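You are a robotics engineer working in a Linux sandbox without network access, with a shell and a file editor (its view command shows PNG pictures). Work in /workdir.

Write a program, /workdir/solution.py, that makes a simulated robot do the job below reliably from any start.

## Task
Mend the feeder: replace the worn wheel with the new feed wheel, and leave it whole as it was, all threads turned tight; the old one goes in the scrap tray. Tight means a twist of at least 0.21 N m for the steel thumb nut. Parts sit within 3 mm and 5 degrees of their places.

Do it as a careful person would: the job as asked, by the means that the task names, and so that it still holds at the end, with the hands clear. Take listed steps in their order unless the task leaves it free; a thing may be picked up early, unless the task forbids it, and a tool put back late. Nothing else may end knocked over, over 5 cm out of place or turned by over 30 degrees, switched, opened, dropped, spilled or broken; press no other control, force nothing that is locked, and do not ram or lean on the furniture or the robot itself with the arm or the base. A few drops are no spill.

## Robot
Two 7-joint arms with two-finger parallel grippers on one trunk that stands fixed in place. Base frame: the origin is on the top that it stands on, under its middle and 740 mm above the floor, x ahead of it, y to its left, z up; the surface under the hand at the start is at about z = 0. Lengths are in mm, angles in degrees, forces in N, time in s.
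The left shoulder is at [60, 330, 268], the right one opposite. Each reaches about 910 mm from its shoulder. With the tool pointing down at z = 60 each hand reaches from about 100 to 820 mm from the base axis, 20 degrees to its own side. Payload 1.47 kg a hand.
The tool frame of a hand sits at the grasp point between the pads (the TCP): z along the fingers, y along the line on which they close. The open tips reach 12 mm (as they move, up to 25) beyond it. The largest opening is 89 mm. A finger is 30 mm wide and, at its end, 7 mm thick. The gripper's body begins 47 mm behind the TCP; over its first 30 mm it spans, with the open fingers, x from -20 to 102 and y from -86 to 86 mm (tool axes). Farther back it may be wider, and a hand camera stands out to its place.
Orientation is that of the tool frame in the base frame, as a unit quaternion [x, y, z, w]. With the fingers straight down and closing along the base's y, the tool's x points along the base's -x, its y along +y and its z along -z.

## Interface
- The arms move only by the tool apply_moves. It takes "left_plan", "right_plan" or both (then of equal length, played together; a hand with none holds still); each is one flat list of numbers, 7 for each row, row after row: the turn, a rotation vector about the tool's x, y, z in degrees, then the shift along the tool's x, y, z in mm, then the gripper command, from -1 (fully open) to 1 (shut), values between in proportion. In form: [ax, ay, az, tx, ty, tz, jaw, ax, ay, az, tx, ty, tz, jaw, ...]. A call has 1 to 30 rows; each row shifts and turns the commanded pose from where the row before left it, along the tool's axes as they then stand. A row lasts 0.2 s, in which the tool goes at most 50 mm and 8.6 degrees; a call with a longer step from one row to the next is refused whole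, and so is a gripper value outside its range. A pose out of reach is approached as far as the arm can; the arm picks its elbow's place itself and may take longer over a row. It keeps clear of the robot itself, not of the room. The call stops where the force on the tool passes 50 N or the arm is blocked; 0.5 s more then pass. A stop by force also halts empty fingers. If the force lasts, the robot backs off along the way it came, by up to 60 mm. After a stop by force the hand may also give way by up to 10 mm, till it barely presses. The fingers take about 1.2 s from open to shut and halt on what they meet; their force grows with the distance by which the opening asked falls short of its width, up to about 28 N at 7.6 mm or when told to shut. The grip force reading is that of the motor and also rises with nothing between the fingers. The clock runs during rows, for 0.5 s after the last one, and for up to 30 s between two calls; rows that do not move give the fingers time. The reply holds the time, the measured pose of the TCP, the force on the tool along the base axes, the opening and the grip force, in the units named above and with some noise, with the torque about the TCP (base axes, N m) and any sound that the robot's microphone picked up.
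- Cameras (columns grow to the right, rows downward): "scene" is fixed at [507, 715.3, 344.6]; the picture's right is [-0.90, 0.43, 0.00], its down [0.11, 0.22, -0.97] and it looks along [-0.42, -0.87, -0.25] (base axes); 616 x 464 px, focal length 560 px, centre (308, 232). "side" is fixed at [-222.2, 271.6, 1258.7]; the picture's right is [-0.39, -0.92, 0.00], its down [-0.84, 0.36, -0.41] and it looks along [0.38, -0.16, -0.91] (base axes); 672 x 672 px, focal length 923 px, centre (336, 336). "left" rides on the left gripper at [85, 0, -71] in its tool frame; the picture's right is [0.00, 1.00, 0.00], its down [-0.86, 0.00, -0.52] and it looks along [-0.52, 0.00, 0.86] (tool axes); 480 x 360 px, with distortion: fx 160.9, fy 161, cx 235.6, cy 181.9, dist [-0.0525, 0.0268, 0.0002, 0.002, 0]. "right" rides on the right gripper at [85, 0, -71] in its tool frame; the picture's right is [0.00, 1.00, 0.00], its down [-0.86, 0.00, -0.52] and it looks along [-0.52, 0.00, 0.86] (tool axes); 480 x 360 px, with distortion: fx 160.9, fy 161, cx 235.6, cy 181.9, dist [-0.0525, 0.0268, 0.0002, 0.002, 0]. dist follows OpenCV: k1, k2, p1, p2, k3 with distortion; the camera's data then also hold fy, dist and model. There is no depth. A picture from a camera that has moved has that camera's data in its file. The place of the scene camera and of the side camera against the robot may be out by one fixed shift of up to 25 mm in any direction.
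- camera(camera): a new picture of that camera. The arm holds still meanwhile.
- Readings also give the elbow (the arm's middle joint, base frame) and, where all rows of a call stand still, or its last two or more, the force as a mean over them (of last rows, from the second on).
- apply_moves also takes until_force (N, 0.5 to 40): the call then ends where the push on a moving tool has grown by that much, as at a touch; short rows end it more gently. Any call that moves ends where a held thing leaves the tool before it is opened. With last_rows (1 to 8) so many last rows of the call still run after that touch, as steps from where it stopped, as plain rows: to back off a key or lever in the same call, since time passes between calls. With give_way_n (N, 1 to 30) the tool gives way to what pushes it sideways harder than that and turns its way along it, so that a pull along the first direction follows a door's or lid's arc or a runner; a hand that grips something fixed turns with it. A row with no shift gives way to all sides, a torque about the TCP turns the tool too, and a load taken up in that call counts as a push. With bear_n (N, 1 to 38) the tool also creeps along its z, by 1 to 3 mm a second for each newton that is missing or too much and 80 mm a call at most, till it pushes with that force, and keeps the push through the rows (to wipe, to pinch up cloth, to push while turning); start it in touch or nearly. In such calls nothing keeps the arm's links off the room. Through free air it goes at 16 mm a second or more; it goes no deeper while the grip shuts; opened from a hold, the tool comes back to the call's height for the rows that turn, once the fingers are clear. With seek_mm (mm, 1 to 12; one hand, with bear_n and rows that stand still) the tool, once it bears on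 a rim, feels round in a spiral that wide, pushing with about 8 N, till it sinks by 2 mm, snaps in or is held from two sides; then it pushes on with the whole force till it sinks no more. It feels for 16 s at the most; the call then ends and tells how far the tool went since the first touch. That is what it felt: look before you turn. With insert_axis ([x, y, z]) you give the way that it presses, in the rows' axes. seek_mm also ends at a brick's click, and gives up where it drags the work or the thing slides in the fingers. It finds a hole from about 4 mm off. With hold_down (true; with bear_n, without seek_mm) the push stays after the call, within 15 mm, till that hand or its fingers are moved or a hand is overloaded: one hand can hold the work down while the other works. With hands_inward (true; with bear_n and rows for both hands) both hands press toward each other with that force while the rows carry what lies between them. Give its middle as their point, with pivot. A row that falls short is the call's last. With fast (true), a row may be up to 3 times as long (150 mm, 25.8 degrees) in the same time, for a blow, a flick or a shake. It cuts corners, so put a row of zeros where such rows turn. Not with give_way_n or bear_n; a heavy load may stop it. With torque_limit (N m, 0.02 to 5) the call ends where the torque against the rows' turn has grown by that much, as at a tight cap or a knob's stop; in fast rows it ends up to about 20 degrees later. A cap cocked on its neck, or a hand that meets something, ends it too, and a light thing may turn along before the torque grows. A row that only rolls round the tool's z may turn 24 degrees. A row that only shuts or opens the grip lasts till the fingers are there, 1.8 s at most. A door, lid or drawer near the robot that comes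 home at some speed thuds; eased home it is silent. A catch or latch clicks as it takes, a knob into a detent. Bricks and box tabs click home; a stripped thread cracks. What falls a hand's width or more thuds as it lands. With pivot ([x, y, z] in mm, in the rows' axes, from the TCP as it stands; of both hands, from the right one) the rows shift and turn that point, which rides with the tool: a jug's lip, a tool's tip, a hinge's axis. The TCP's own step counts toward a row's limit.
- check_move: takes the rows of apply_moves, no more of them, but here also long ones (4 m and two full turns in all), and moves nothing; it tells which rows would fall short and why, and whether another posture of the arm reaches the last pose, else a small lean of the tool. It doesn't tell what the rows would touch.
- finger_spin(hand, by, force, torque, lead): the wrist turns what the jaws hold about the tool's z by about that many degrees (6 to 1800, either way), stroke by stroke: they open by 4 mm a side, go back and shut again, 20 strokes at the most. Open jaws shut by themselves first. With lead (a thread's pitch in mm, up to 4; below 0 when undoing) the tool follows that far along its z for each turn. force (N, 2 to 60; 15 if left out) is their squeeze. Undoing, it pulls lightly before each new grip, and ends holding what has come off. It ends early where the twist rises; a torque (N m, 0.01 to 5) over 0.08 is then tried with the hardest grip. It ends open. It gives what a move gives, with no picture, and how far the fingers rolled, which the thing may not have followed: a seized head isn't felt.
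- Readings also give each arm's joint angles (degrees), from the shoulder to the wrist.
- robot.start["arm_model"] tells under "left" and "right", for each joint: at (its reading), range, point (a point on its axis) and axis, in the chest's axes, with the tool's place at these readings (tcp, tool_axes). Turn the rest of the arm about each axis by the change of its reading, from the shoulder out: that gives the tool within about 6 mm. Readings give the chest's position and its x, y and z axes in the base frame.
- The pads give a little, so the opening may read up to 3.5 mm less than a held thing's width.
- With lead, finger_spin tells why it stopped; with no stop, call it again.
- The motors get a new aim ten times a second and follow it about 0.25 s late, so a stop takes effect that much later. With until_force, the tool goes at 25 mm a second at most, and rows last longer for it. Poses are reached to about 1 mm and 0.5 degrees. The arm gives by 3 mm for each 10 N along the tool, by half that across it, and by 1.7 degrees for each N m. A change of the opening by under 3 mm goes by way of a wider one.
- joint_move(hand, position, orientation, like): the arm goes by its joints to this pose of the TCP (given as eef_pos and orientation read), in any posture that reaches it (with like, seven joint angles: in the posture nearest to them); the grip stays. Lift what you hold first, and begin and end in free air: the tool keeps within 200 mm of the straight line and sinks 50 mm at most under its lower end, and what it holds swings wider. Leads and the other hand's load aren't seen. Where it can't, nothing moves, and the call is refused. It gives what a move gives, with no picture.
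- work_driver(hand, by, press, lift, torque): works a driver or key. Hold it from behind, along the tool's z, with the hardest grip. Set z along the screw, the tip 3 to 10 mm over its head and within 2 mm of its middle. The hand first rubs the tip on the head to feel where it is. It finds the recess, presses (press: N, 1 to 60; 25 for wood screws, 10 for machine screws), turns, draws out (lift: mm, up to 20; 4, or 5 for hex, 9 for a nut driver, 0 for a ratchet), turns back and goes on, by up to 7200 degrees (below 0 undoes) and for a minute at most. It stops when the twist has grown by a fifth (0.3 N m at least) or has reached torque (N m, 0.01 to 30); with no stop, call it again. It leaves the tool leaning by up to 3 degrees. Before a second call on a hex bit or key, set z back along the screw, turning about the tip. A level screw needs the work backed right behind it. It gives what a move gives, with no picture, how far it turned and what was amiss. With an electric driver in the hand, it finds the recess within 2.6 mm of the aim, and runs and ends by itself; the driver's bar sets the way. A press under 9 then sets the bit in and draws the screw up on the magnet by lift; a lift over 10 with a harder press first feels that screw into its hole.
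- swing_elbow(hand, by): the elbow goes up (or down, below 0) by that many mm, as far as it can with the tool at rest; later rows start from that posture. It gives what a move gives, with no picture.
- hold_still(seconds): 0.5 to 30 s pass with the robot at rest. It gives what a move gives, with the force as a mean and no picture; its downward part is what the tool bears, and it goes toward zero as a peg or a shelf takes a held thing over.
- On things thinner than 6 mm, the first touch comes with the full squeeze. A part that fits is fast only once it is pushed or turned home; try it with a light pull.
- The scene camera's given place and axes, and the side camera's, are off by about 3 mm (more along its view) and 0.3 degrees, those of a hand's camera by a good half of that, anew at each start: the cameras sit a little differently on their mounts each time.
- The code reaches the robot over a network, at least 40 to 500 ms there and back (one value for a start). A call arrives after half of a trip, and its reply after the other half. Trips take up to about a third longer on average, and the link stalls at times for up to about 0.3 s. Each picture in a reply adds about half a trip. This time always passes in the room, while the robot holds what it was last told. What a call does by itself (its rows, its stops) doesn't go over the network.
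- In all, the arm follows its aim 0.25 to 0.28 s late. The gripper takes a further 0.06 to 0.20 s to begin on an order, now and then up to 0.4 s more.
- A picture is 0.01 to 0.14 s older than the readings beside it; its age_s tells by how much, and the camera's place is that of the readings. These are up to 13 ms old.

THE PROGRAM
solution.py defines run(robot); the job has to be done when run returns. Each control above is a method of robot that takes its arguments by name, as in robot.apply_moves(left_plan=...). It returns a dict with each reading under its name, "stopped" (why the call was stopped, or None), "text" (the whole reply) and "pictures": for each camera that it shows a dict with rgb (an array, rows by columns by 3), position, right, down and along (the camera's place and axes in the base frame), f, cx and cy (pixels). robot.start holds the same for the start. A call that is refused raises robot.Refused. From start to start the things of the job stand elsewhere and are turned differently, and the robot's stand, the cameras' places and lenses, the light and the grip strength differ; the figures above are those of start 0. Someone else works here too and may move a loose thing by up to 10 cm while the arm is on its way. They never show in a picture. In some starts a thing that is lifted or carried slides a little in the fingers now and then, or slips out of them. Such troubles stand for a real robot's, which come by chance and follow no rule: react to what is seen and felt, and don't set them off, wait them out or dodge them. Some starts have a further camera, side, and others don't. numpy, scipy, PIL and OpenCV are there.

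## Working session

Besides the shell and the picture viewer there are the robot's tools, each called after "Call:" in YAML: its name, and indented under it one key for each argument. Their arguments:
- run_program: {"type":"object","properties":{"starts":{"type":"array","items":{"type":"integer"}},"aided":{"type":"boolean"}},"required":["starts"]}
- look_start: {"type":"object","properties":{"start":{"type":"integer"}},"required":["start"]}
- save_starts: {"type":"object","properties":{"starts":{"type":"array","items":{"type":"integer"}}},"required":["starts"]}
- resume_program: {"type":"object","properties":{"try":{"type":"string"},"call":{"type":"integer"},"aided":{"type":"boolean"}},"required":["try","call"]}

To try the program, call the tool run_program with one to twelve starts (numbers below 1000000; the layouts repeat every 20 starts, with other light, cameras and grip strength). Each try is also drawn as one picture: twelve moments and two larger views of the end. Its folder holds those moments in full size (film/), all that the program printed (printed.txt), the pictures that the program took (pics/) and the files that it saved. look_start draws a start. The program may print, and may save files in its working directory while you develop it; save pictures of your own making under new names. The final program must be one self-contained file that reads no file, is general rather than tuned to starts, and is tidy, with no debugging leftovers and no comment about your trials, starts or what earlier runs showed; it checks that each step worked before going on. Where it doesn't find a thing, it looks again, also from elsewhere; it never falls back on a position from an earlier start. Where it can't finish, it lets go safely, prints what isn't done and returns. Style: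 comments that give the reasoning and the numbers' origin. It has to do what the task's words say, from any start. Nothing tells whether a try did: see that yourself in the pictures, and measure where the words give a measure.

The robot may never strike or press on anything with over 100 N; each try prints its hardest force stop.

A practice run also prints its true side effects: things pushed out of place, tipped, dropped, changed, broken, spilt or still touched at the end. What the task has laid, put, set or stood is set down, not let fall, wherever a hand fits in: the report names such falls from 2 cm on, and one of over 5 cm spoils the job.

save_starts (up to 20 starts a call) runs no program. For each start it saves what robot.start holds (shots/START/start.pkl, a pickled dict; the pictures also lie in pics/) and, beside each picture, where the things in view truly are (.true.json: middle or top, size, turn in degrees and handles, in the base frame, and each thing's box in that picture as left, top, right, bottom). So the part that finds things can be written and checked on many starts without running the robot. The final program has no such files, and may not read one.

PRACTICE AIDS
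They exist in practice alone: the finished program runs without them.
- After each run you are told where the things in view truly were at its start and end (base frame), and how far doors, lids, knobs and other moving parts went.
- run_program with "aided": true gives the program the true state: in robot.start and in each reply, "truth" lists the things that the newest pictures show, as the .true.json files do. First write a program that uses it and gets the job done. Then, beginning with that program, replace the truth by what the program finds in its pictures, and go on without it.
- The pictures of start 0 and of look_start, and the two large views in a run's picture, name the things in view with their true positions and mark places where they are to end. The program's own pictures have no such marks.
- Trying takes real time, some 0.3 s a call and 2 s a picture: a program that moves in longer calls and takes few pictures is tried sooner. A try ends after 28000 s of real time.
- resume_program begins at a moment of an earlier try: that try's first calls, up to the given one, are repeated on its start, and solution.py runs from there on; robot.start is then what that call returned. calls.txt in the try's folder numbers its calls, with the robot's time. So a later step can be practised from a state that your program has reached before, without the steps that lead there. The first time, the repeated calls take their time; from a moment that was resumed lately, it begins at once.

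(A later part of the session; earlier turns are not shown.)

```bash
cd /workdir && ls && cat mk.sh && cat v/p.py && wc -l src/*.py solution.py
```

```text
__pycache__
clean.py
dev.py
e1.py
e10.py
e11.py
e12.py
e13.py
e2.py
e20.py
e21.py
e3.py
e30.py
e31.py
e32.py
e33.py
e4.py
e40.py
e41.py
e42.py
e43.py
e44.py
e45.py
e5.py
e6.py
e7.py
e8.py
e9.py
ed.py
fk.py
fk2.py
fk3.py
fk4.py
l1.py
l2.py
l3.py
l4.py
lg.sh
lib0.py
lib1.py
mk.sh
mont.py
per.py
pics
pk.py
pr.sh
runs
s1.py
shots
solution.py
src
src_v1
src_v2
src_v3
src_v4
start0
t1.py
t2.py
t3.py
t4.py
t5.py
t6.py
t7.py
t8.py
tab.py
tb.py
u1.py
u2.py
u3.py
u4.py
u5.py
u6.py
u7.py
v
w1.py
x1.py
x2.py
x3.py
x4.py
x5.py
x6.py
x7.py
y1.py
y2.py
y3.py
y4.py
y5.py
y6.py
y7.py
y8.py
z1.py
z2.py
z3.py
#!/bin/bash
cd /workdir
cat src/a_head.py src/b_see.py src/c_arm.py src/d_job.py > dev.py
grep -vE "^\s*print\('[A-Z]{4,}'" dev.py > clean.py
if [ "$1" = clean ]; then cp clean.py solution.py; else cat dev.py src/z_dbg.py $1 > solution.py; fi
python3 -m py_compile solution.py && python3 -m pyflakes clean.py 2>/dev/null; wc -l solution.py


# ---- resume: survey, then get a lost nut back
_see = Job.see
def _see2(job, part, view, reach):
    if part is job.wheel: part.pose = Pose((0, 0, 0)); return True
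    return _see(job, part, view, reach)
Job.see = _see2
def _run(robot):
    job = Job(robot); job.make_ready(); job.survey(); job.wheel.state = "mounted"; job.wheel.pose = job.seat(job.wheel)
    for nut, (state, xy) in zip(job.nuts, _NUTS):
        nut.state = state
        if xy: nut.pose = Pose([*xy, 0])
    for nut in job.nuts:
        if nut.state == 'lost': print('result', job.attempt(partial(job.fetch, nut), 3), nut.pose.place)
_NUTS=[('lost',(175,50)),('loose',(261,441))]
   222 src/a_head.py
   366 src/b_see.py
   265 src/c_arm.py
   745 src/d_job.py
    52 src/z_dbg.py
    34 src/z_drop.py
    13 src/z_p1.py
    10 src/z_p2.py
    15 src/z_probe.py
  1666 solution.py
  3388 total
```

Call:
resume_program:
  try: "029_start114"
  call: 360
  aided: true

```text
start 114: the program ran to its end; ended at 726 s after 77 calls; force stops 0; side effects: feeder nut2 is still touched; picture: runs/032_start114/film.png
truly, at the start (base frame, mm): feeder cover middle [293.0, 230.0, 98.0], turned -90.0 degrees; feed wheel middle [395.0, 3.0, 9.0], turned -62.0 degrees; pinch roller middle [323.0, 230.0, 57.0], turned -90.0 degrees; steel thumb nut middle [262.0, 302.0, 97.0], turned -90.0 degrees; steel thumb nut middle [262.0, 158.0, 97.0], turned -90.0 degrees; worn wheel middle [270.0, 230.0, 57.0], turned -90.0 degrees; scrap tray top [250.0, -53.0, 4.0], turned -97.0 degrees; leaflet middle [531.0, 273.0, 133.0], turned -88.0 degrees; scrap tray middle [250.0, -53.0, 14.0], turned -97.0 degrees
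truly, at the end (base frame, mm): feeder cover middle [293.0, 231.0, 97.0], turned -90.0 degrees; feed wheel middle [270.0, 230.0, 57.0], turned -26.0 degrees; pinch roller middle [323.0, 230.0, 57.0], turned -90.0 degrees; steel thumb nut middle [261.0, 441.0, 8.0], turned 52.0 degrees; steel thumb nut middle [351.0, 637.0, 19.0], turned -156.0 degrees; worn wheel middle [254.0, -49.0, 13.0], turned -96.0 degrees; scrap tray top [251.0, -54.0, 4.0], turned -97.0 degrees; leaflet middle [531.0, 273.0, 133.0], turned -88.0 degrees
[726 #77] result True [352.91 638.28   0.  ]
```

```bash
cd /workdir && cat src/a_head.py src/c_arm.py
```

```text
"""Mend the wire feeder: swap the worn wheel for the new feed wheel.

The order is the leaflet's, first backward and then forward: thumb nuts, cover and collar come
off and are parked on the table, the worn wheel goes into the scrap tray, then the new wheel,
the collar, the cover and the nuts go on. The left hand does all of it and sees with its own
camera; the right arm waits at the side.

Lengths are in mm, angles in degrees, forces in N, twists in N m, all in the base frame unless
said otherwise. The hand's attitude is given by its yaw (where its camera side points, seen from
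above) and its lean about the line on which the fingers close (0 is straight down; above 0 the
camera side is raised).
"""
from contextlib import suppress
from dataclasses import dataclass
from functools import partial
from itertools import product

import cv2
import numpy as np
from scipy.ndimage import distance_transform_edt, gaussian_filter1d, map_coordinates
from scipy.optimize import least_squares
from scipy.spatial.transform import Rotation


class Mishap(Exception):
    """A step did not work out; it may be tried again."""


# -------------------------------------------------------------------------------------- geometry

def wrap(angle, period=360.):
    return (angle + period / 2) % period - period / 2


def bearing(vector):
    return np.degrees(np.arctan2(vector[1], vector[0]))


def apart(a, b):
    """The distance between points, seen from above."""
    return np.linalg.norm(np.asarray(a)[..., :2] - np.asarray(b)[..., :2], axis=-1)


def grid(xs, ys):
    return np.stack(np.meshgrid(xs, ys, indexing='ij'), -1)


def at_height(xy, z):
    xy = np.asarray(xy, float)[..., :2]
    return np.concatenate([xy, np.broadcast_to(z, xy.shape[:-1])[..., None]], -1)


def ring(radius, count=48):
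    angles = np.linspace(0, 2 * np.pi, count, endpoint=False)
    return radius * np.stack([np.cos(angles), np.sin(angles)], -1)


def disc(radius, bottom, top, middle=(0, 0)):
    return np.vstack([at_height(ring(radius, 24) + middle, z) for z in (bottom, top)])


def box(xs, ys, zs):
    return np.array(list(product(xs, ys, zs)), float)


class Pose:
    """A frame, given by its origin and by how it is turned about z, then its y, then its x."""

    def __init__(self, place, yaw=0., pitch=0., roll=0., axes=None):
        self.place = np.array(place, float)
        self.axes = Rotation.from_euler('ZYX', [yaw, pitch, roll], degrees=True).as_matrix() \
            if axes is None else axes

    def __call__(self, points):
        """Where points lie that are given in this frame."""
        return self.place + np.asarray(points, float) @ self.axes.T

    def __matmul__(self, other):
        return Pose(self(other.place), axes=self.axes @ other.axes)

    def inverse(self):
        return Pose(-self.place @ self.axes, axes=self.axes.T)

    def moved(self, shift=(0, 0, 0), turn=(0, 0, 0)):
        """Shifted, and turned about its origin by a rotation vector, both in the base's axes."""
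        turn = Rotation.from_rotvec(np.array(turn, float), degrees=True).as_matrix()
        return Pose(self.place + shift, axes=turn @ self.axes)

    def putting(self, point, place):
        """Shifted so that a point given in this frame lies at a place."""
        return self.moved(place - self(point))

    @property
    def z(self):
        return self.place[2]

    @property
    def yaw(self):
        return bearing(self.axes[:, 0])

    @property
    def lean(self):
        return np.degrees(np.arcsin(np.clip(self.axes[2, 0], -1, 1)))

    @property
    def tilt(self):
        return np.degrees(np.arccos(np.clip(self.axes[2, 2], -1, 1)))


def hand_pose(place, yaw, lean=0., bank=0.):
    return Pose(place, yaw, -lean, 180 + bank)


# ------------------------------------------------------------------------------------ the things

# All sizes were measured with the hand camera and by touch. A solid is a list of convex pieces.
# The feeder's own frame has the origin on the table under the cover's middle, x toward the motor.
SHAFT = (-23., 0.)       # the feed wheel's; the corners of its hex point along x
STUDS = ((-31., -72.), (-31., 72.))
SHAFT_TOP, STUD_TOP = 87., 97.
ROLLER_COLLAR = disc(11, 66, SHAFT_TOP, (30, 0))
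DECK_TOP = box((-74, 63), (-95, 95), (43,))
FEEDER = [box((-85, 70), (-111, 111), (0, 8)),                        # foot plate
          box((-74, 63), (-95, 95), (8, 43)),                         # deck
          box((60, 136), (-24, 24), (0, 56)),                         # motor
          box((-4, 11), (42, 95), (43, 62)),                          # wire guides
          box((-4, 11), (-95, -42), (43, 62)),
          disc(26, 48, 66, (30, 0)), ROLLER_COLLAR,                     # pinch roller
          disc(8, 43, 48, SHAFT), disc(4, 48, SHAFT_TOP, SHAFT),
          *(disc(7, 43, 84, stud) for stud in STUDS), *(disc(3, 84, STUD_TOP, stud) for stud in STUDS)]
COVER_SIZE = (98., 180.)
HUB_RADIUS = 16.3        # the wheels' steel hub
BORE_RADIUS = 7.         # halfway between the flats and the corners of their hex bore
# The leaflet stands loose behind the motor and leans back. Its frame has the origin in the middle
# of its lower edge and x to the back.
LEAFLET_LENGTH, LEAFLET_TOP, LEAFLET_SLOPE = 420., 265., np.tan(np.radians(60))
TRAY_SIZE = (110., 130.)
TRAY_RIM, TRAY_FLOOR = 28., 4.
TRAY = [box((-55, 55), (-65, 65), (0, TRAY_FLOOR)),
        *(box((51 * s, 55 * s), (-65, 65), (0, TRAY_RIM)) for s in (1, -1)),
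        *(box((-55, 55), (61 * s, 65 * s), (0, TRAY_RIM)) for s in (1, -1))]
# The mast, the plate at its foot, and each arm's flange and column, as high as the fingers are;
# farther up the robot keeps clear of itself.
MAST = [disc(50, 0, 115), box((0, 78), (-36, 36), (0, 115))]
ROBOT = MAST + [disc(r, 0, top, (60, y)) for y in (330, -330) for r, top in ((65, 16), (52, 115))]
WALL_X = 580.            # the wall behind the table is at least this far off

TIGHT = 0.21         # what the task asks of a thumb nut
THREAD_PITCH = 1.    # M6
THREAD_TURNS = 6.5   # from the stud's tip to the cover

# Lowest and highest hue (degrees), saturation and value, once the picture is balanced so that the
# green mat has its usual colour MAT.
MAT = (80., 108., 96.)
COLOURS = {'mat': ((115, .14, .12), (190, 1, 9)),
           'yellow': ((40, .3, .3), (72, 1, 9)),
           'brass': ((33, .3, .06), (66, 1, 9)),
           'glaring brass': ((40, .07, .8), (70, 1, 9)),
           'orange': ((12, .45, .22), (39, 1, 9)),
           'brown': ((11, .2, .08), (34, .62, .62)),
           'red': ((-20, .35, .15), (10, 1, 9))}


@dataclass(eq=False)
class Part:
    """A part's own frame has the origin in the middle of its underside.

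    Its state is one of
      mounted  on its shaft or studs
      loose    upright on the mat
      astray   found in any other place or attitude
      held     in the hand, in a known way
      askew    in the hand, but it may sit anyhow
      lost     it has to be looked for
    """
    name: str
    colour: str
    solid: list          # the first piece is the one that shows its colour from above
    width: float         # between the pads
    seat: tuple          # its place in the feeder's frame
    state: str = 'mounted'
    pose: Pose = None    # as last seen or left
    hold: Pose = None    # its pose in the tool's frame, while in the hand
    turns: float = 0.    # of a nut on its stud: how far it is from the cover

    def __post_init__(self):
        self.points = np.vstack(self.solid)
        self.middle = self.solid[0].mean(0)
        self.bottom, self.top = self.solid[0][:, 2].min(), self.solid[0][:, 2].max()
        self.radius = apart(self.points, (0, 0)).max()
        self.is_nut, self.is_cover = self.colour == 'black', self.colour == 'yellow'
        self.is_wheel = self.colour in ('orange', 'brown')
        # A fallen cover may be taken the wrong way round, which puts its handle 7 mm off.
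        self.opening = self.width + (28 if self.is_cover else 14)
        # The turn after which it is the same again; the wheels have a hex bore.
        self.period = 360 if self.is_cover else 60 if self.is_wheel else 1
        # The line along which the pads touch it, drawn into its middle.
        handle = self.solid[-1].mean(0)[:2], self.top, self.solid[-1][:, 2].max()
        xy, low, high = handle if self.is_cover else ((0, 0), self.bottom, self.top)
        self.spine = np.linspace((*xy, low), (*xy, high), 5)
        # The pitches at which it can rest on a level floor; at 50 a nut leans on head and neck.
        self.rests = (0,) if self.is_cover else (0, 50, 90, 180) if self.is_nut else (0, 90)

    @property
    def placed(self):
        return self.state in ('mounted', 'loose', 'astray')

    def lowest(self, pose):
        return pose(self.points)[:, 2].min()


def feeder_parts():
    nut = [disc(14, 6, 16), disc(8.5, 0, 16)]   # knurled head and neck
    cover = [box((-49, 49), (-90, 90), (0, 4)), box((-2.5, 9.5), (-23, 23), (0, 27))]   # plate and handle
    return [Part('first thumb nut', 'black', nut, 28, (*STUDS[0], 89)),
            Part('second thumb nut', 'black', nut, 28, (*STUDS[1], 89)),
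            Part('cover', 'yellow', cover, 12, (0, 0, 84)),
            Part('collar', 'brass', [disc(11, 0, 17)], 22, (*SHAFT, 66)),
            Part('worn wheel', 'brown', [disc(26, 0, 18)], 52, (*SHAFT, 48)),
            Part('feed wheel', 'orange', [disc(26, 0, 18)], 52, (*SHAFT, 48), 'lost')]


# ---------------------------------------------------------------------------------------- moving

TRAVEL_Z = 170.      # a carried part then passes over the cover's handle by 25 mm
LOW_Z = 137.         # and here over the studs by 12 mm
OVERVIEW_Z = LEAFLET_TOP + 55
WRIST_SWING = 120.   # the wrist's free roll either way from "camera away from the shoulder"
SHOULDER_Z = 268.
WRIST_BACK = 247.    # from the TCP to the wrist's joints
LEANS = (-30., 58.)  # beyond these the camera or the wrist comes too near the table
CAMERA_SWING = 130.  # how far the camera stands out from the tool's axis
FINGER_GAP = 3.5     # between the fingertips and what the gripped part stands on


def fingertip(opening):
    """How far the tips reach beyond the TCP; the fingers swing on links, so it varies."""
    return np.interp(opening, (0, 22, 40, 52, 60, 70, 89), (24.3, 25.4, 24.3, 22.7, 21.2, 18.8, 12.4))


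def hand_points(opening):
    """Points on the skin of the hand, in the tool's frame: fingers, links, camera and wrist."""
    tip = fingertip(opening)
    corners = np.array([(0, tip), (8, tip), (12, 0), (22, -22), (42, -47), (42, -77)])
    finger = np.vstack([np.linspace(a, b, 6, endpoint=False) for a, b in zip(corners, corners[1:])])
    points = [(x, side * (opening / 2 + out), z) for side in (-1, 1) for x in range(-15, 16, 5) for out, z in finger]
    body = at_height(grid(np.arange(-20, 103, 6.1), np.arange(-24, 25, 6)), -44).reshape(-1, 3)
    return np.vstack([points, body, *(at_height(ring(r, 72), z) for r, z in ((50, -77), (55, -160), (130, -246)))])


def over(hand, z):
    """The pose at height z on the hand's way down to a pose, or up from it. The way is upright,
    except that fingers which point back toward the arm's column come in along themselves."""
    way = hand.axes[:, 2] if hand.lean < -5 else np.array([0, 0, 1])
    return hand.moved(way * (z - hand.z) / way[2])


class Arm:
    def __init__(self, robot, side, table):
        self.robot, self.side, self.table = robot, side, table
        self.shoulder = np.array([60., 330. if side == 'left' else -330.])
        self.reading = robot.start
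        self.jaw = -1.
        self.load_width = None   # while something is being carried

    def read(self, name):
        return np.array(self.reading[f'{self.side}_{name}'], float)

    @property
    def pose(self):
        return Pose(self.read('eef_pos'), axes=Rotation.from_quat(self.read('orientation')).as_matrix())

    @property
    def width(self):
        return self.read('gripper_width')

    @property
    def tangled(self):
        """Whether the elbow has sunk to one side or the wrist has flipped, as after a leaning grip."""
        joints = self.read('joint angles')
        return abs(joints[2]) > 60 or abs(joints[4]) > 90 or joints[5] < 10

    def outward(self, place):
        """The yaw at which the wrist is in the middle of its range."""
        return bearing(place[:2] - self.shoulder)

    def cramp(self, hand):
        """By how much the wrist is so near the shoulder that the elbow has to swing out and down."""
        return max(0., 280 - np.linalg.norm(hand((0, 0, -WRIST_BACK)) - (*self.shoulder, SHOULDER_Z)))

    def twist(self, hand):
        return wrap(hand.yaw - self.outward(hand.place))

    def rows(self, poses):
        steps = [start.inverse() @ end for start, end in zip(poses, poses[1:])]
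        return [[*Rotation.from_matrix(step.axes).as_rotvec(degrees=True), *step.place, self.jaw] for step in steps]

    def way(self, goal, via, step, turn=8.):
        """Poses from the measured one by way of some places to a goal. The wrist's twist changes
        evenly on the way, so it never passes the end of its range."""
        start = self.pose
        chain = np.vstack([start.place, *via, goal.place])
        run = np.r_[0, np.cumsum(np.linalg.norm(np.diff(chain, axis=0), axis=1) + 1e-6)]
        attitudes = [(self.twist(hand), hand.lean, bearing(-hand.axes[2, :0:-1])) for hand in (start, goal)]
        count = max(1, int(np.ceil(run[-1] / step)))
        while True:
            places = np.c_[tuple(np.interp(np.linspace(0, run[-1], count + 1), run, axis) for axis in chain.T)]
            poses = [hand_pose(place, self.outward(place) + twist, lean, bank)
                     for place, (twist, lean, bank) in zip(places, np.linspace(*attitudes, count + 1))]
            if np.linalg.norm(np.array(self.rows(poses))[:, :3], axis=1).max() <= turn:
                return poses
            count += 1

    def straight(self, place, step):
        """Rows that shift the tool to a place without turning it."""
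        way = self.pose.inverse()(place)
        count = max(1, int(np.ceil(np.linalg.norm(way) / step)))
        return [[0, 0, 0, *(way / count), self.jaw]] * count

    def roll(self, angle, step=24., sink=0.):
        """Rows that turn the tool about its own axis, clockwise from above, and sink as they go."""
        count = max(1, int(np.ceil(abs(angle) / step)))
        return [[0, 0, angle / count, 0, 0, sink / count, self.jaw]] * count

    def plan(self, rows):
        return {f'{self.side}_plan': [float(v) for row in rows for v in row]}

    def play(self, rows, **guard):
        """Run rows; returns why they were stopped, or None."""
        for first in range(0, len(rows), 30):
            self.reading = self.robot.apply_moves(**self.plan(rows[first:first + 30]), **guard)
            stopped = self.reading['stopped']
            # The width of a nut varies by 2 mm as the pads settle between its knurls.
            if self.load_width and (self.width < self.load_width - 4 or 'left the tool' in str(stopped)):
                raise Mishap('the part slipped in the fingers')
            if stopped:
                break
        return stopped

    def check_arrival(self, place, stopped=None):
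        # A move that falls short is not reported as stopped, so the place is checked too.
        if stopped or np.linalg.norm(self.pose.place - place) > 10:
            raise Mishap(f'the {self.side} arm did not get to {np.round(place)}: {stopped or "it fell short"}')

    def move(self, goal, via=()):
        """Go through free air."""
        self.check_arrival(goal.place, self.play(self.rows(self.way(goal, via, 25. if self.load_width else 40.))))

    def settle(self, goal):
        """Go to a pose, and work off what friction in the joints leaves beyond their 0.7 mm of play."""
        for _ in range(4):
            now = self.pose
            if apart(goal.place, now.place) < .7 and abs(goal.z - now.z) < 1 and abs(wrap(goal.yaw - now.yaw)) < 1:
                break
            self.move(goal)

    def feel(self, z, force, step=2.):
        """Go up or down to z, or till the hand meets something; returns whether it did.

        The arm stops a quarter second late, which at 10 mm/s adds some 8 N. Friction in the joints
        may feel like a touch, so a touch counts only when a second try gets no farther.
        """
        for _ in range(8):
            before, goal = self.pose.z, over(self.pose, z).place
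            if not self.play(self.straight(goal, step), until_force=force):
                self.check_arrival(goal)
                return False
            if abs(self.pose.z - before) < 1.:
                break
            step = min(step, 1.) if abs(self.pose.z - z) < 25 else step
        return True

    def seek(self, width):
        """Let the arm feel round in a spiral till the held part sinks onto its pin."""
        self.play([[0] * 6 + [self.jaw]] * 3, bear_n=6, seek_mm=width)

    def set_opening(self, opening):
        """The fingers go to this opening during the next move."""
        self.jaw = 1 - 2 * opening / 89

    def jaws(self, opening):
        """Move the fingers alone, and wait for them; 0 is the hardest grip."""
        self.load_width = None
        self.set_opening(opening)
        self.play([[0] * 6 + [self.jaw]])

    def clear_of_robot(self, xy):
        """The nearest place at which hand and load stay clear of the arm's column and of the mast."""
        for post in (self.shoulder, np.zeros(2)):
            xy = post + (xy[:2] - post) * max(1., 185 / apart(xy, post))
        return xy

    def route(self, goal, z=TRAVEL_Z):
        """The places by which the hand goes up, and across to a pose at height z or above; over
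        the leaflet if that is in the way."""
        start, table, hand = self.pose, self.table, hand_points(89)
        line = np.linspace(start.place[:2], goal.place[:2], 9)
        detour = map(self.clear_of_robot, line[1:-1]) if apart(line[0], line[-1]) > 90 else ()
        route = at_height([line[0], *detour, line[-1]], max(z, start.z, goal.z))
        heights = table.swollen(table.leaflet, 10)
        if not all(table.clear(pose(hand), heights) for pose in self.way(goal.putting((0, 0, 0), route[-1]), route, 40.)):
            route[:, 2] = max(route[0, 2], OVERVIEW_Z)
        return route

    def rise(self, z=TRAVEL_Z):
        if self.pose.z < z - 3:
            self.move(over(self.pose, z))

    def travel(self, goal, z=TRAVEL_Z):
        """Go to a pose at height z or above, and turn the hand on the way across."""
        self.rise(z)
        route = self.route(goal, z)
        self.move(goal.putting((0, 0, 0), route[-1]), route)
        if route[-1, 2] > goal.z + 5:
            self.move(goal)

    def reaches(self, goal):
        """Whether the arm can travel to over a pose and come down to it."""
        above = over(goal, TRAVEL_Z)
        rows = self.rows(self.way(above, self.route(above), 60., 20.) + [goal])
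        return len(rows) <= 30 and 'fall short' not in self.robot.check_move(**self.plan(rows))['text']

    def unfold(self, goal, posture):
        """Go by the joints to a pose high up, in the posture nearest to these joint angles."""
        # A joint move swings the camera round and may sink by 50 mm, so the hand first goes up
        # and is drawn in, away from the wall. For that the wrist must not be at its end.
        wrist = self.read('joint angles')[6]
        if abs(wrist) > 150:
            self.play(self.roll(wrist - np.clip(wrist, -130, 130)))
        away = self.pose.place[:2] - self.shoulder
        for xy in self.pose.place[:2], self.shoulder + away * np.clip(np.hypot(*away), 230, 320) / np.hypot(*away):
            self.play(self.straight([*xy, max(goal.z, self.pose.z)], 40))
        self.reading = self.robot.joint_move(hand=self.side, position=goal.place.tolist(), like=list(posture),
                                             orientation=Rotation.from_matrix(goal.axes).as_quat().tolist())
        self.check_arrival(goal.place)


# ------------------------------------------------------------------------------------- the table

class Table:
    """A map of where the mat has been seen, from which follows how high things stand."""
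    CELL, CORNER = 2.5, np.array([-250., -550.])

    def __init__(self):
        self.cells = self.CORNER + self.CELL * grid(np.arange(380), np.arange(530))
        self.bare = np.zeros(self.cells.shape[:2], bool)
        self.leaflet = np.zeros(self.bare.shape, np.float32)

    def index(self, points):
        cell = np.round((points[..., :2] - self.CORNER) / self.CELL).astype(int)
        return tuple(np.moveaxis(np.clip(cell, 0, np.array(self.bare.shape) - 1), -1, 0))

    def note(self, view):
        sharp = apart(self.cells, view.place) < 2 * view.place[2]
        self.bare |= sharp & coloured(view.colours(at_height(self.cells, 0)), 'mat')

    def note_leaflet(self, pose):
        """What is behind it is out of bounds too. Its pose is good to 5 mm."""
        x, y, _ = np.moveaxis(pose.inverse()(at_height(self.cells, 0)), -1, 0)
        self.leaflet[:] = np.clip(LEAFLET_SLOPE * (x + 3), 0, LEAFLET_TOP) * (np.abs(y) < LEAFLET_LENGTH / 2 + 5)

    def swollen(self, heights, margin):
        size = 2 * round(margin / self.CELL) + 1
        return cv2.dilate(heights, cv2.getStructuringElement(cv2.MORPH_ELLIPSE, (size, size)))

    def known(self, pieces):
        """The height of the highest of some pieces in each cell."""
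        heights = np.zeros(self.bare.shape, np.float32)
        for piece in sorted(pieces, key=lambda points: points[:, 2].max()):
            hull = cv2.convexHull(np.stack(self.index(piece)[::-1], -1).astype(np.int32))
            cv2.fillConvexPoly(heights, hull, float(piece[:, 2].max()))
        return heights

    def room(self, pieces):
        """How far each cell is from some pieces and from all else that stands on the mat."""
        return self.CELL * distance_transform_edt((self.known(pieces) == 0) & (self.unknown(pieces) < 5))

    def clear(self, points, heights):
        return np.all(points[:, 2] > heights[self.index(points)] + 1)

    def unknown(self, pieces):
        """Heights to reckon with besides those of some pieces. Where neither they nor the mat were
        seen stands something else, which is taken to rise by 2 mm for each mm."""
        explained = self.bare | (self.swollen(self.known(pieces), 12) > 0) | (self.leaflet > 0)
        return np.float32(np.clip(2 * (self.CELL * distance_transform_edt(~explained) - 3), self.leaflet, LEAFLET_TOP))
```

```bash
cd /workdir && sed -n 1,400p src/d_job.py
```

```text
# --------------------------------------------------------------------------------------- the job

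def upright_lean(part, hold):
    """The lean of the hand at which a part held like this stands most nearly upright."""
    axis = hold.axes[:, 2]
    middle = np.mean(LEANS)
    # The collar and the wheels are the same either way up.
    period = 360 if part.is_nut or part.is_cover else 180
    return np.clip(middle + wrap(np.degrees(np.arctan2(axis[0], -axis[2])) - middle, period), *LEANS)


def off_upright(part, pose):
    return pose.tilt if part.is_nut or part.is_cover else min(pose.tilt, 180 - pose.tilt)


def setting_down(part, hold, place, yaw):
    """The hand's pose when the held part, or else a fingertip, has come down on a place."""
    hand = hand_pose((0, 0, 0), yaw, upright_lean(part, hold))
    tips = hand([(x, 0, fingertip(part.width)) for x in (-15, 15)])
    lowest = min(part.lowest(hand @ hold), tips[:, 2].min() - 2)
    return hand.moved(place - at_height(hand(hold(part.middle)), lowest))


def grip_on(part, pose, yaw, lean=0., gap=FINGER_GAP):
    """The hand's pose with a part between its pads and the fingertips a gap above what it is on.
    For the cover, the hand's attitude is given in the cover's frame and the pads take the handle."""
    contact, floor = (part.solid[1].mean(0), part.top) if part.is_cover else (pose(part.middle), part.lowest(pose))
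    # When the hand leans, a corner of the 30 mm wide pads is their lowest point. The contact comes
    # as near to the pads' middle line as it can while 4 mm from their end, or equally far from both.
    rise, sin, cos = contact[2] - floor - gap, max(abs(np.sin(np.radians(lean))), 1e-3), np.cos(np.radians(lean))
    across = min(15, max((rise - 4 * cos) / sin, rise / (sin + cos)))
    on_pad = (np.sign(lean) * (across - 15), 0, fingertip(part.width) - (rise - across * sin) / cos)
    hand = hand_pose(contact, yaw, lean).putting(on_pad, contact)
    return pose @ hand if part.is_cover else hand


def bite(part, hold):
    """How far within the edges of the pads a held part touches them on average, up to 8 mm."""
    by_its_ends = abs(hold.axes[1, 2]) > .7
    x, _, z = hold(circles(part.middle, [.6 * part.radius], 8)[0] if by_its_ends else part.spine).T
    return np.clip(np.minimum(15 - np.abs(x), fingertip(part.width) - z), 0, 8).mean()


def misfit(part, hold):
    """Below 1 if a part that is held like this can go on the feeder. Round the shaft the fingers
    have room only along the wire, so the hex has to lie square in the hand."""
    pose = hand_pose((0, 0, 0), -90 * part.is_cover) @ hold
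    return max(off_upright(part, pose) / 3.5, abs(wrap(pose.yaw, part.period)) / 12)


class Job:
    def __init__(self, robot):
        self.robot = robot
        self.table = Table()
        self.arm = Arm(robot, 'left', self.table)
        self.mount = np.zeros(6)
        self.feeder = self.tray = self.leaflet = None
        self.rescues = []   # the grips that were tried on parts gone astray
        self.parts = feeder_parts()
        *self.nuts, self.cover, self.collar, self.worn, self.wheel = self.parts

    def seat(self, part):
        return self.feeder @ Pose(part.seat)

    def pieces(self, but=None):
        """All that is known to stand on the table, perhaps leaving out one part."""
        solids = [(self.feeder, FEEDER), (self.tray, TRAY)]
        solids += [(p.pose, p.solid) for p in self.parts if p is not but and p.placed]
        return ROBOT + [pose(piece) for pose, solid in solids for piece in solid]

    # ---- looking

    def look(self):
        view = View(self.robot.camera(camera='left')['pictures']['left'], self.mount)
        self.table.note(view)
        return view

    def lookout(self, xy, z, twist):
        """A pose to look from, moved as far as needed to keep off the robot and the wall."""
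        xy = self.arm.clear_of_robot(np.array([min(xy[0], WALL_X - CAMERA_SWING - 10), xy[1]], float))
        return hand_pose([*xy, z], self.arm.outward(xy) + twist)

    def look_from(self, xy, z, twist):
        self.arm.travel(self.lookout(xy, z, twist))
        return self.look()

    def views_round(self, place, z):
        """Slanting pictures of a place from all sides; from high up where the leaflet may be near."""
        arm, table, points = self.arm, self.table, hand_points(89)
        arm.rise()
        for twist in -110, -40, 40, 110:
            xy = hand_pose(place, arm.outward(place) + twist)((40, 0, 0))
            hand = self.lookout(xy, z, twist)
            if not table.clear(hand(points), table.swollen(table.unknown(self.pieces()), 20)):
                hand = self.lookout(xy, OVERVIEW_Z, twist)
            if arm.reaches(hand):
                arm.travel(hand)
                yield self.look()

    def overviews(self):
        """Pictures from high up, from one place after another, that together show the whole table."""
        for x, y, twist in ((290, 100, 45), (230, 200, -52), (300, -120, 20), (260, 420, -20),
                            (380, 100, -90), (200, 30, 100)):
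            yield self.look_from((x, y), OVERVIEW_Z, twist)

    def see(self, part, view, reach):
        """Note where a part stands on the mat, if this picture shows it within reach of where it was."""
        near = view.place if part.pose is None else part.pose.place
        if part.is_cover:
            pose = spot_cover(view, part, 0, near)
        else:
            # The two nuts look alike, so one that stands where the other was left is the other.
            twins = [p.pose.place for p in self.nuts if p is not part and part.is_nut and p.state == 'loose']
            pose = next((pose for pose in spot_round(view, part, 0, near, reach)
                         if all(apart(pose.place, twin) > 10 for twin in twins)), None)
        if pose is not None:
            yaw = 0 if part.pose is None else part.pose.yaw
            part.state, part.pose = 'loose', Pose(pose.place, yaw + wrap(pose.yaw - yaw, part.period))
        return pose is not None

    def see_tray(self, view):
        """Note where the tray stands; returns whether this picture shows all of it."""
        pose, whole = spot_tray(view) or (None, False)
        if whole or self.tray is None:
            self.tray = pose
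        return whole

    def find_tray(self):
        if not any(self.see_tray(self.look_from(self.tray.place, OVERVIEW_Z, twist)) for twist in (60, -60)) \
                and not any(map(self.see_tray, self.overviews())):
            raise Mishap('the scrap tray is nowhere to be seen')

    def survey(self):
        """Find the feeder, the new wheel, the tray and the leaflet, and how the camera sits on the hand."""
        views, pose = [], None
        self.arm.set_opening(89)
        for view in self.overviews():
            views.append(view)
            self.see(self.wheel, view, 450)
            self.see_tray(view)
            pose = pose or spot_cover(view, self.cover, self.cover.seat[2], view.place)
            if len(views) > 1 and pose and self.wheel.pose and self.tray:
                break
        else:
            raise Mishap('the feeder, the new wheel or the tray is nowhere to be seen')
        # The camera's place is given only to 2 mm, and the fits have half a millimetre of play.
        # Its error turns with the hand while the cover stays, so views from all round part the two.
        self.arm.set_opening(50)
        for twist in (-110, 0, 110):
            hand = hand_pose((0, 0, 0), self.arm.outward(pose.place) + twist)
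            self.arm.travel(hand.putting((50, 0, 0), at_height(pose.place, TRAVEL_Z)))
            views.append(self.look())
        pose, found, mount = fit_edges(views[:2] + views[-3:], self.cover, pose, (5, 5, 0, 0, 0, 2), True)
        if found < .4:
            raise Mishap('the views of the cover do not agree')
        self.feeder, self.mount = Pose(at_height(pose.place, 0), pose.yaw), mount
        self.leaflet = spot_leaflet(views, self.feeder)
        self.table.note_leaflet(self.leaflet)
        for part in self.parts:
            if part.state == 'mounted':
                part.pose = self.seat(part)

    def scenery(self, part):
        """The pieces that might be taken for a part, and those that hide them, lowest first."""
        # The leaflet has drawings of all the parts. It goes in strips, as some may be behind the camera.
        ys = np.linspace(-LEAFLET_LENGTH / 2, LEAFLET_LENGTH / 2, 8)
        pieces = [(self.leaflet(on_leaflet(strip, (5, 130))), True) for strip in zip(ys, ys[1:])]
        pieces += [(self.feeder(ROLLER_COLLAR), True)]
        if part is self.collar and self.cover.placed:
            pieces += [(self.cover.pose(self.cover.solid[0]), True)]
        if part.is_nut:
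            # In the shade anything looks black, except for the cover's plate and the deck.
            pieces += [(piece, True) for piece in (*MAST, *map(self.feeder, FEEDER))] + [(self.feeder(DECK_TOP), False)]
            pieces += [(other.pose(piece), piece is not self.cover.solid[0])
                       for other in self.parts if other.placed for piece in other.solid]
        return sorted(pieces, key=lambda piece: piece[0][:, 2].max())

    def likeliest_pose(self, part, views, ruled_out):
        """The score and pose with which a fallen part fits some pictures best."""
        table, pieces = self.table, self.pieces()
        heights, size = table.known(pieces), min(part.radius, 30)
        ground = -table.swollen(-heights, 5)   # the things' outlines are known only so well
        search = Search(part, views, self.scenery(part) + [(pose(part.points), True) for pose in ruled_out],
                        lambda points: ground[table.index(points)])
        # It rests on the mat or on something known.
        low, high = -table.swollen(-heights, size), table.swollen(heights, size)
        cells = np.flatnonzero((table.unknown(pieces) < 2 * size) & (low < 120))[::3]
        zs = np.linspace(low.flat[cells] + 5, np.minimum(high.flat[cells], 120) + size, 8).ravel()
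        places = at_height(np.tile(table.cells.reshape(-1, 2)[cells], (8, 1)), zs)
        score, pose = search.anyhow(np.resize(places, (len(places) // 1000 + 1, 1000, 3)))
        # Seen from above, a slight tilt hardly shows. So unless a pose that leans on something fits
        # clearly better, the part is taken to rest on a level floor.
        middle = pose(part.middle)
        levels = np.unique(heights[apart(table.cells, middle) < part.radius + 3])
        floors = [z for z in levels if abs(part.lowest(pose) - z) < 10 or len(levels) == 1]
        fits = [search.resting(middle, floor, pitch) for floor, pitch in product(floors, part.rests)]
        print('SEARCH', round(score, 2), round(pose.tilt), [(round(s, 2), round(p.tilt), round(part.lowest(p))) for s, p in fits])
        return max(fits + [(score - .08, pose)] * (len(levels) > 1), key=lambda fit: fit[0])

    def locate(self, part):
        """Look for a part that may have fallen anywhere and in any attitude: round where it was
        last, then from high up, and each time closely at what looks most like it."""
        self.arm.set_opening(89)
        place, overviews, finds, searched = part.pose.place, [], [], []
        for _ in range(6):
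            views = list(self.views_round(place, TRAVEL_Z + 70 * part.is_cover))
            if len(views) > 1:
                score, pose = self.likeliest_pose(part, views, [find[1] for find in finds])
                print('LOCATE', part.name, pose(part.middle), round(pose.tilt), round(bearing(pose.axes[:, 2])), round(score, 2))
                if apart(pose.place, place) < 70:
                    finds.append((score, pose, views))
                    # Other things score up to 0.3, and the part not much more if it is half hidden.
                    if score > .45:
                        break
                elif score > .3:
                    place = pose.place
                    continue
            overviews = overviews or list(self.overviews())
            searched.append(Pose(place))
            place = self.likeliest_pose(part, overviews, searched + [find[1] for find in finds])[1].place
        score, pose, views = max(finds, key=lambda find: find[0], default=(0, None, None))
        if score < .3:
            raise Mishap(f'the {part.name} is nowhere to be seen')
        self.take_stock(part, pose, views)

    def take_stock(self, part, pose, views):
        """Tell from a part's pose what state it is in."""
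        middle, seat = pose(part.middle), self.seat(part)
        part.state, part.pose = 'astray', pose
        level = min(pose.tilt, 180 - pose.tilt) < (6 if part.is_cover else 15)
        upright = Pose((0, 0, 0), pose.yaw).putting(part.middle, middle)
        # A round part that is in line with its pin can only be on it.
        if apart(middle, seat.place) < 4 and (not part.is_cover or level and abs(wrap(pose.yaw - seat.yaw, 180)) < 4):
            part.state, part.pose = 'mounted', seat.moved((0, 0, max(0, upright.z - seat.z)))
            # Too many turns only bring on the pull that tells when the nut is off.
            part.turns = min((upright.z - seat.z) / THREAD_PITCH + 1.5, THREAD_TURNS)
        elif level and abs(upright.z) < 1:
            any(self.see(part, view, 60) for view in views)

    # ---- finding room for the hand

    def choose(self, options, part, opening):
        """Of some poses of the hand, each with a cost, the best that has room and that the arm
        reaches, or None."""
        table, hand, ranked = self.table, hand_points(opening), []
        self.arm.rise(LOW_Z)
        heights = np.maximum(table.known(self.pieces(part)), table.unknown(self.pieces()))
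        margins = {0: 20, 2.5: 5, 5: 3, 12: 1.5, 22: 0}   # each with what it costs to have no more
        maps = [table.swollen(heights, margin) for margin in margins]
        for cost, pose in options:
            twist = abs(self.arm.twist(pose))
            if twist < WRIST_SWING + 10:
                points = np.vstack([over(pose, pose.z + up)(hand) for up in (0, 20, 50)[:3 if pose.lean < -5 else 1]])
                prices = [price for top, price in zip(maps, margins.values()) if table.clear(points, top)]
                # A hand that leans back toward its shoulder is at its most cramped on the way down.
                cramp = self.arm.cramp(over(pose, 100)) if pose.lean > 5 else 0
                ranked += [(cost + twist / 60 + cramp / 8 + min(prices), pose)] if prices else []
        return next((pose for _, pose in sorted(ranked, key=lambda option: option[0])[:150]
                     if self.arm.reaches(pose)), None)

    def yaws_round(self, pose, first):
        """Yaws all round for a grip. Close by its column the arm reaches only straight outward."""
        return *(first + np.arange(0, 360, 15)), self.arm.outward(pose.place)

    def neat_grips(self, part):
        """The ways to take a loose part, with a cost for each that leaves more to do."""
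        yaws = (-90, 90) if part.is_cover else self.yaws_round(part.pose, part.pose.yaw)
        for yaw, lean in product(yaws, (0, -15, -30, 30)):
            hand = grip_on(part, part.pose, yaw, lean)
            yield abs(lean) / 5 + 8 * min(1, misfit(part, hand.inverse() @ part.pose)), hand

    def any_grips(self, part):
        """The ways to take a part that lies anyhow, down to those with a mere corner of the pads."""
        pose = part.pose
        yaws = (-90, 90) if part.is_cover else self.yaws_round(pose, bearing(pose.axes[:, 2]))
        # With the third gap a finger clears the feeder's foot plate.
        for yaw, lean, gap, aside in product(yaws, (0, -15, -30, 15, 30, 45, LEANS[1]), (2.5, 6, 9.5, 18), (0, -9, 9)):
            hand = grip_on(part, pose, yaw, lean, gap) @ Pose((aside, 0, 0))
            hold = hand.inverse() @ pose
            if bite(part, hold) < 1 or aside and abs(lean) > 15:
                continue
            after = setting_down(part, hold, np.zeros(3), 0) @ hold
            # The pads meet it squarely only when they close across its axis or along it.
            askance = 20 * min(abs(hold.axes[1, 2]), np.hypot(*hold.axes[::2, 2]))
            # A nut that is let go farther from upright than this falls back on its head.
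            righting = off_upright(part, after) / 6 + 25 * (off_upright(part, after) > 106) + part.lowest(after) / 4
            tried = sum(apart(hand.place, old.place) < 12 and abs(hand.axes[:, 1] @ old.axes[:, 1]) > .9
                        for old in self.rescues)
            yield abs(lean) / 30 + 25 / bite(part, hold) + abs(aside) / 4 + askance + righting + 4 * tried, hand

    def parking_places(self, part):
        """The best places on the bare mat with room for a part and the fingers round it."""
        cells, room = self.table.cells, self.table.room(self.pieces())
        reach = apart(cells, self.arm.shoulder)
        # Within 210 mm of its column the arm can't point straight down at the table, and beyond
        # the feeder's motor stands the leaflet.
        good = (room > part.radius + (10 if part.is_cover else 32)) & (reach > 210) & (reach < 560) \
            & (apart(cells, (0, 0)) > 200) & (cells[..., 0] > 60) & (cells[..., 0] < self.feeder.place[0] + 130)
        # The hand has yet to get at the tray and at the new wheel.
        good &= apart(cells, self.tray.place) > 110 + part.radius
        if self.wheel.state == 'loose':
            good &= apart(cells, self.wheel.pose.place) > 75 + part.radius
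        cost = apart(cells, self.seat(part).place)
        if part.state == 'askew':
            # It may roll, and it may have to be taken again with the hand leaning either way.
            cost = cost / 8 + np.abs(reach - 400) / 3 - np.minimum(room, 120)
        cells, cost = (array[::6, ::6][good[::6, ::6]] for array in (cells, cost))
        return at_height(cells[np.argsort(cost)[:30]], 0)

    # ---- picking up and setting down

    def reach_round(self, part, grip):
        """From above, bring the open fingers down round a part."""
        clear = over(grip, grip.z + part.pose(part.points)[:, 2].max() - part.lowest(part.pose) + 5)
        self.arm.settle(clear)
        if not self.arm.feel(grip.z, 7, 3):
            self.arm.settle(grip)
        elif part.state == 'mounted' or self.arm.pose.z > grip.z + 8:
            part.state = 'lost'
            raise Mishap(f'the fingers met something beside the {part.name}')
        else:
            part.state = 'astray'   # it does not lie as it seemed to, but it is between the pads
            self.arm.move(over(self.arm.pose, self.arm.pose.z + 2))

    def squarely_held(self, part):
        # The pads give by up to 3.5 mm, and they sink between a nut's knurls.
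        return -4.5 < self.arm.width - part.width < 3

    def close_on(self, part):
        """Shut the fingers on a part, and note how it lies in them."""
        arm = self.arm
        arm.jaws(0)
        if not (arm.width > 8 if part.state == 'astray' else self.squarely_held(part)):
            part.state = 'lost'
            raise Mishap(f'the fingers did not close on the {part.name}')
        part.hold = arm.pose.inverse() @ part.pose
        # Along the line on which they close, the fingers draw what they grip to their middle.
        part.hold.place[1] -= part.hold(part.solid[-1].mean(0))[1]

    def carry(self, part):
        part.state = 'askew' if part.state == 'astray' else 'held'
        self.arm.load_width = self.arm.width

    def take(self, part, grip, free_z):
        """Grip a part, and lift it gently till its lowest point is at a height where it is free."""
        arm = self.arm
        self.reach_round(part, grip)
        self.close_on(part)
        self.carry(part)
        if arm.feel(grip.z + max(free_z - part.lowest(part.pose), 12), 12, 4):
            arm.feel(grip.z, 4)
            arm.jaws(part.opening)
            part.state = 'lost'
            raise Mishap(f'the {part.name} sticks')

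    def still_there(self, part, planned):
        """Look whether a loose part stands where it did; if not, its state tells what to do next."""
        if self.see(part, self.look(), 160):
            return apart(part.pose.place, planned.place) < 9
        part.state = 'lost'
        self.locate(part)
        if part.state == 'loose' and apart(part.pose.place, planned.place) < 5:
            part.state = 'astray'   # it can't be made out from over its grip, so it is taken unseen
        return False

    def pick_up(self, part):
        """Take a part that stands on the mat. Someone may move it, so it is looked at twice on the
        way, and the hand stays empty if the grip has to be chosen anew."""
        arm, planned = self.arm, part.pose
        grip = self.choose(self.neat_grips(part), part, part.opening)
        if grip is None:
            return self.rescue(part)
        arm.set_opening(part.opening)
        arm.travel(over(grip, TRAVEL_Z))
        if self.still_there(part, planned) and abs(wrap(part.pose.yaw - planned.yaw)) < 6:
            yaw = part.pose.yaw   # from lower down a wheel's bore may be hidden
            arm.move(over(grip, grip.z + 50))
            if self.still_there(part, planned):
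                part.pose = Pose(part.pose.place, yaw)
                self.take(part, part.pose @ planned.inverse() @ grip, 0)

    def rescue(self, part):
        """Take a part that has gone astray, and lift it over all that it may lie on or against."""
        part.state, options = 'astray', list(self.any_grips(part))
        for opening in part.opening, part.width + 5:
            grip = self.choose(options, part, opening)
            if grip is not None:
                self.rescues.append(grip)
                self.arm.set_opening(opening)
                self.arm.travel(over(grip, TRAVEL_Z))
                return self.take(part, grip, 120)
        part.state = 'lost'
        raise Mishap(f'the fingers have no room at the {part.name}')

    def carry_to(self, part, goal):
        """Bring the held part over a pose of the hand. A round part that slips bounces and rolls
        the farther the higher it was, so it goes low where nothing tall is on the way."""
        arm, table = self.arm, self.table
        tall = table.swollen(table.known(self.pieces()), part.radius + 25) > STUD_TOP
        low = part.state == 'held' and not part.is_cover and not tall[table.index(arm.route(goal))].any()
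```

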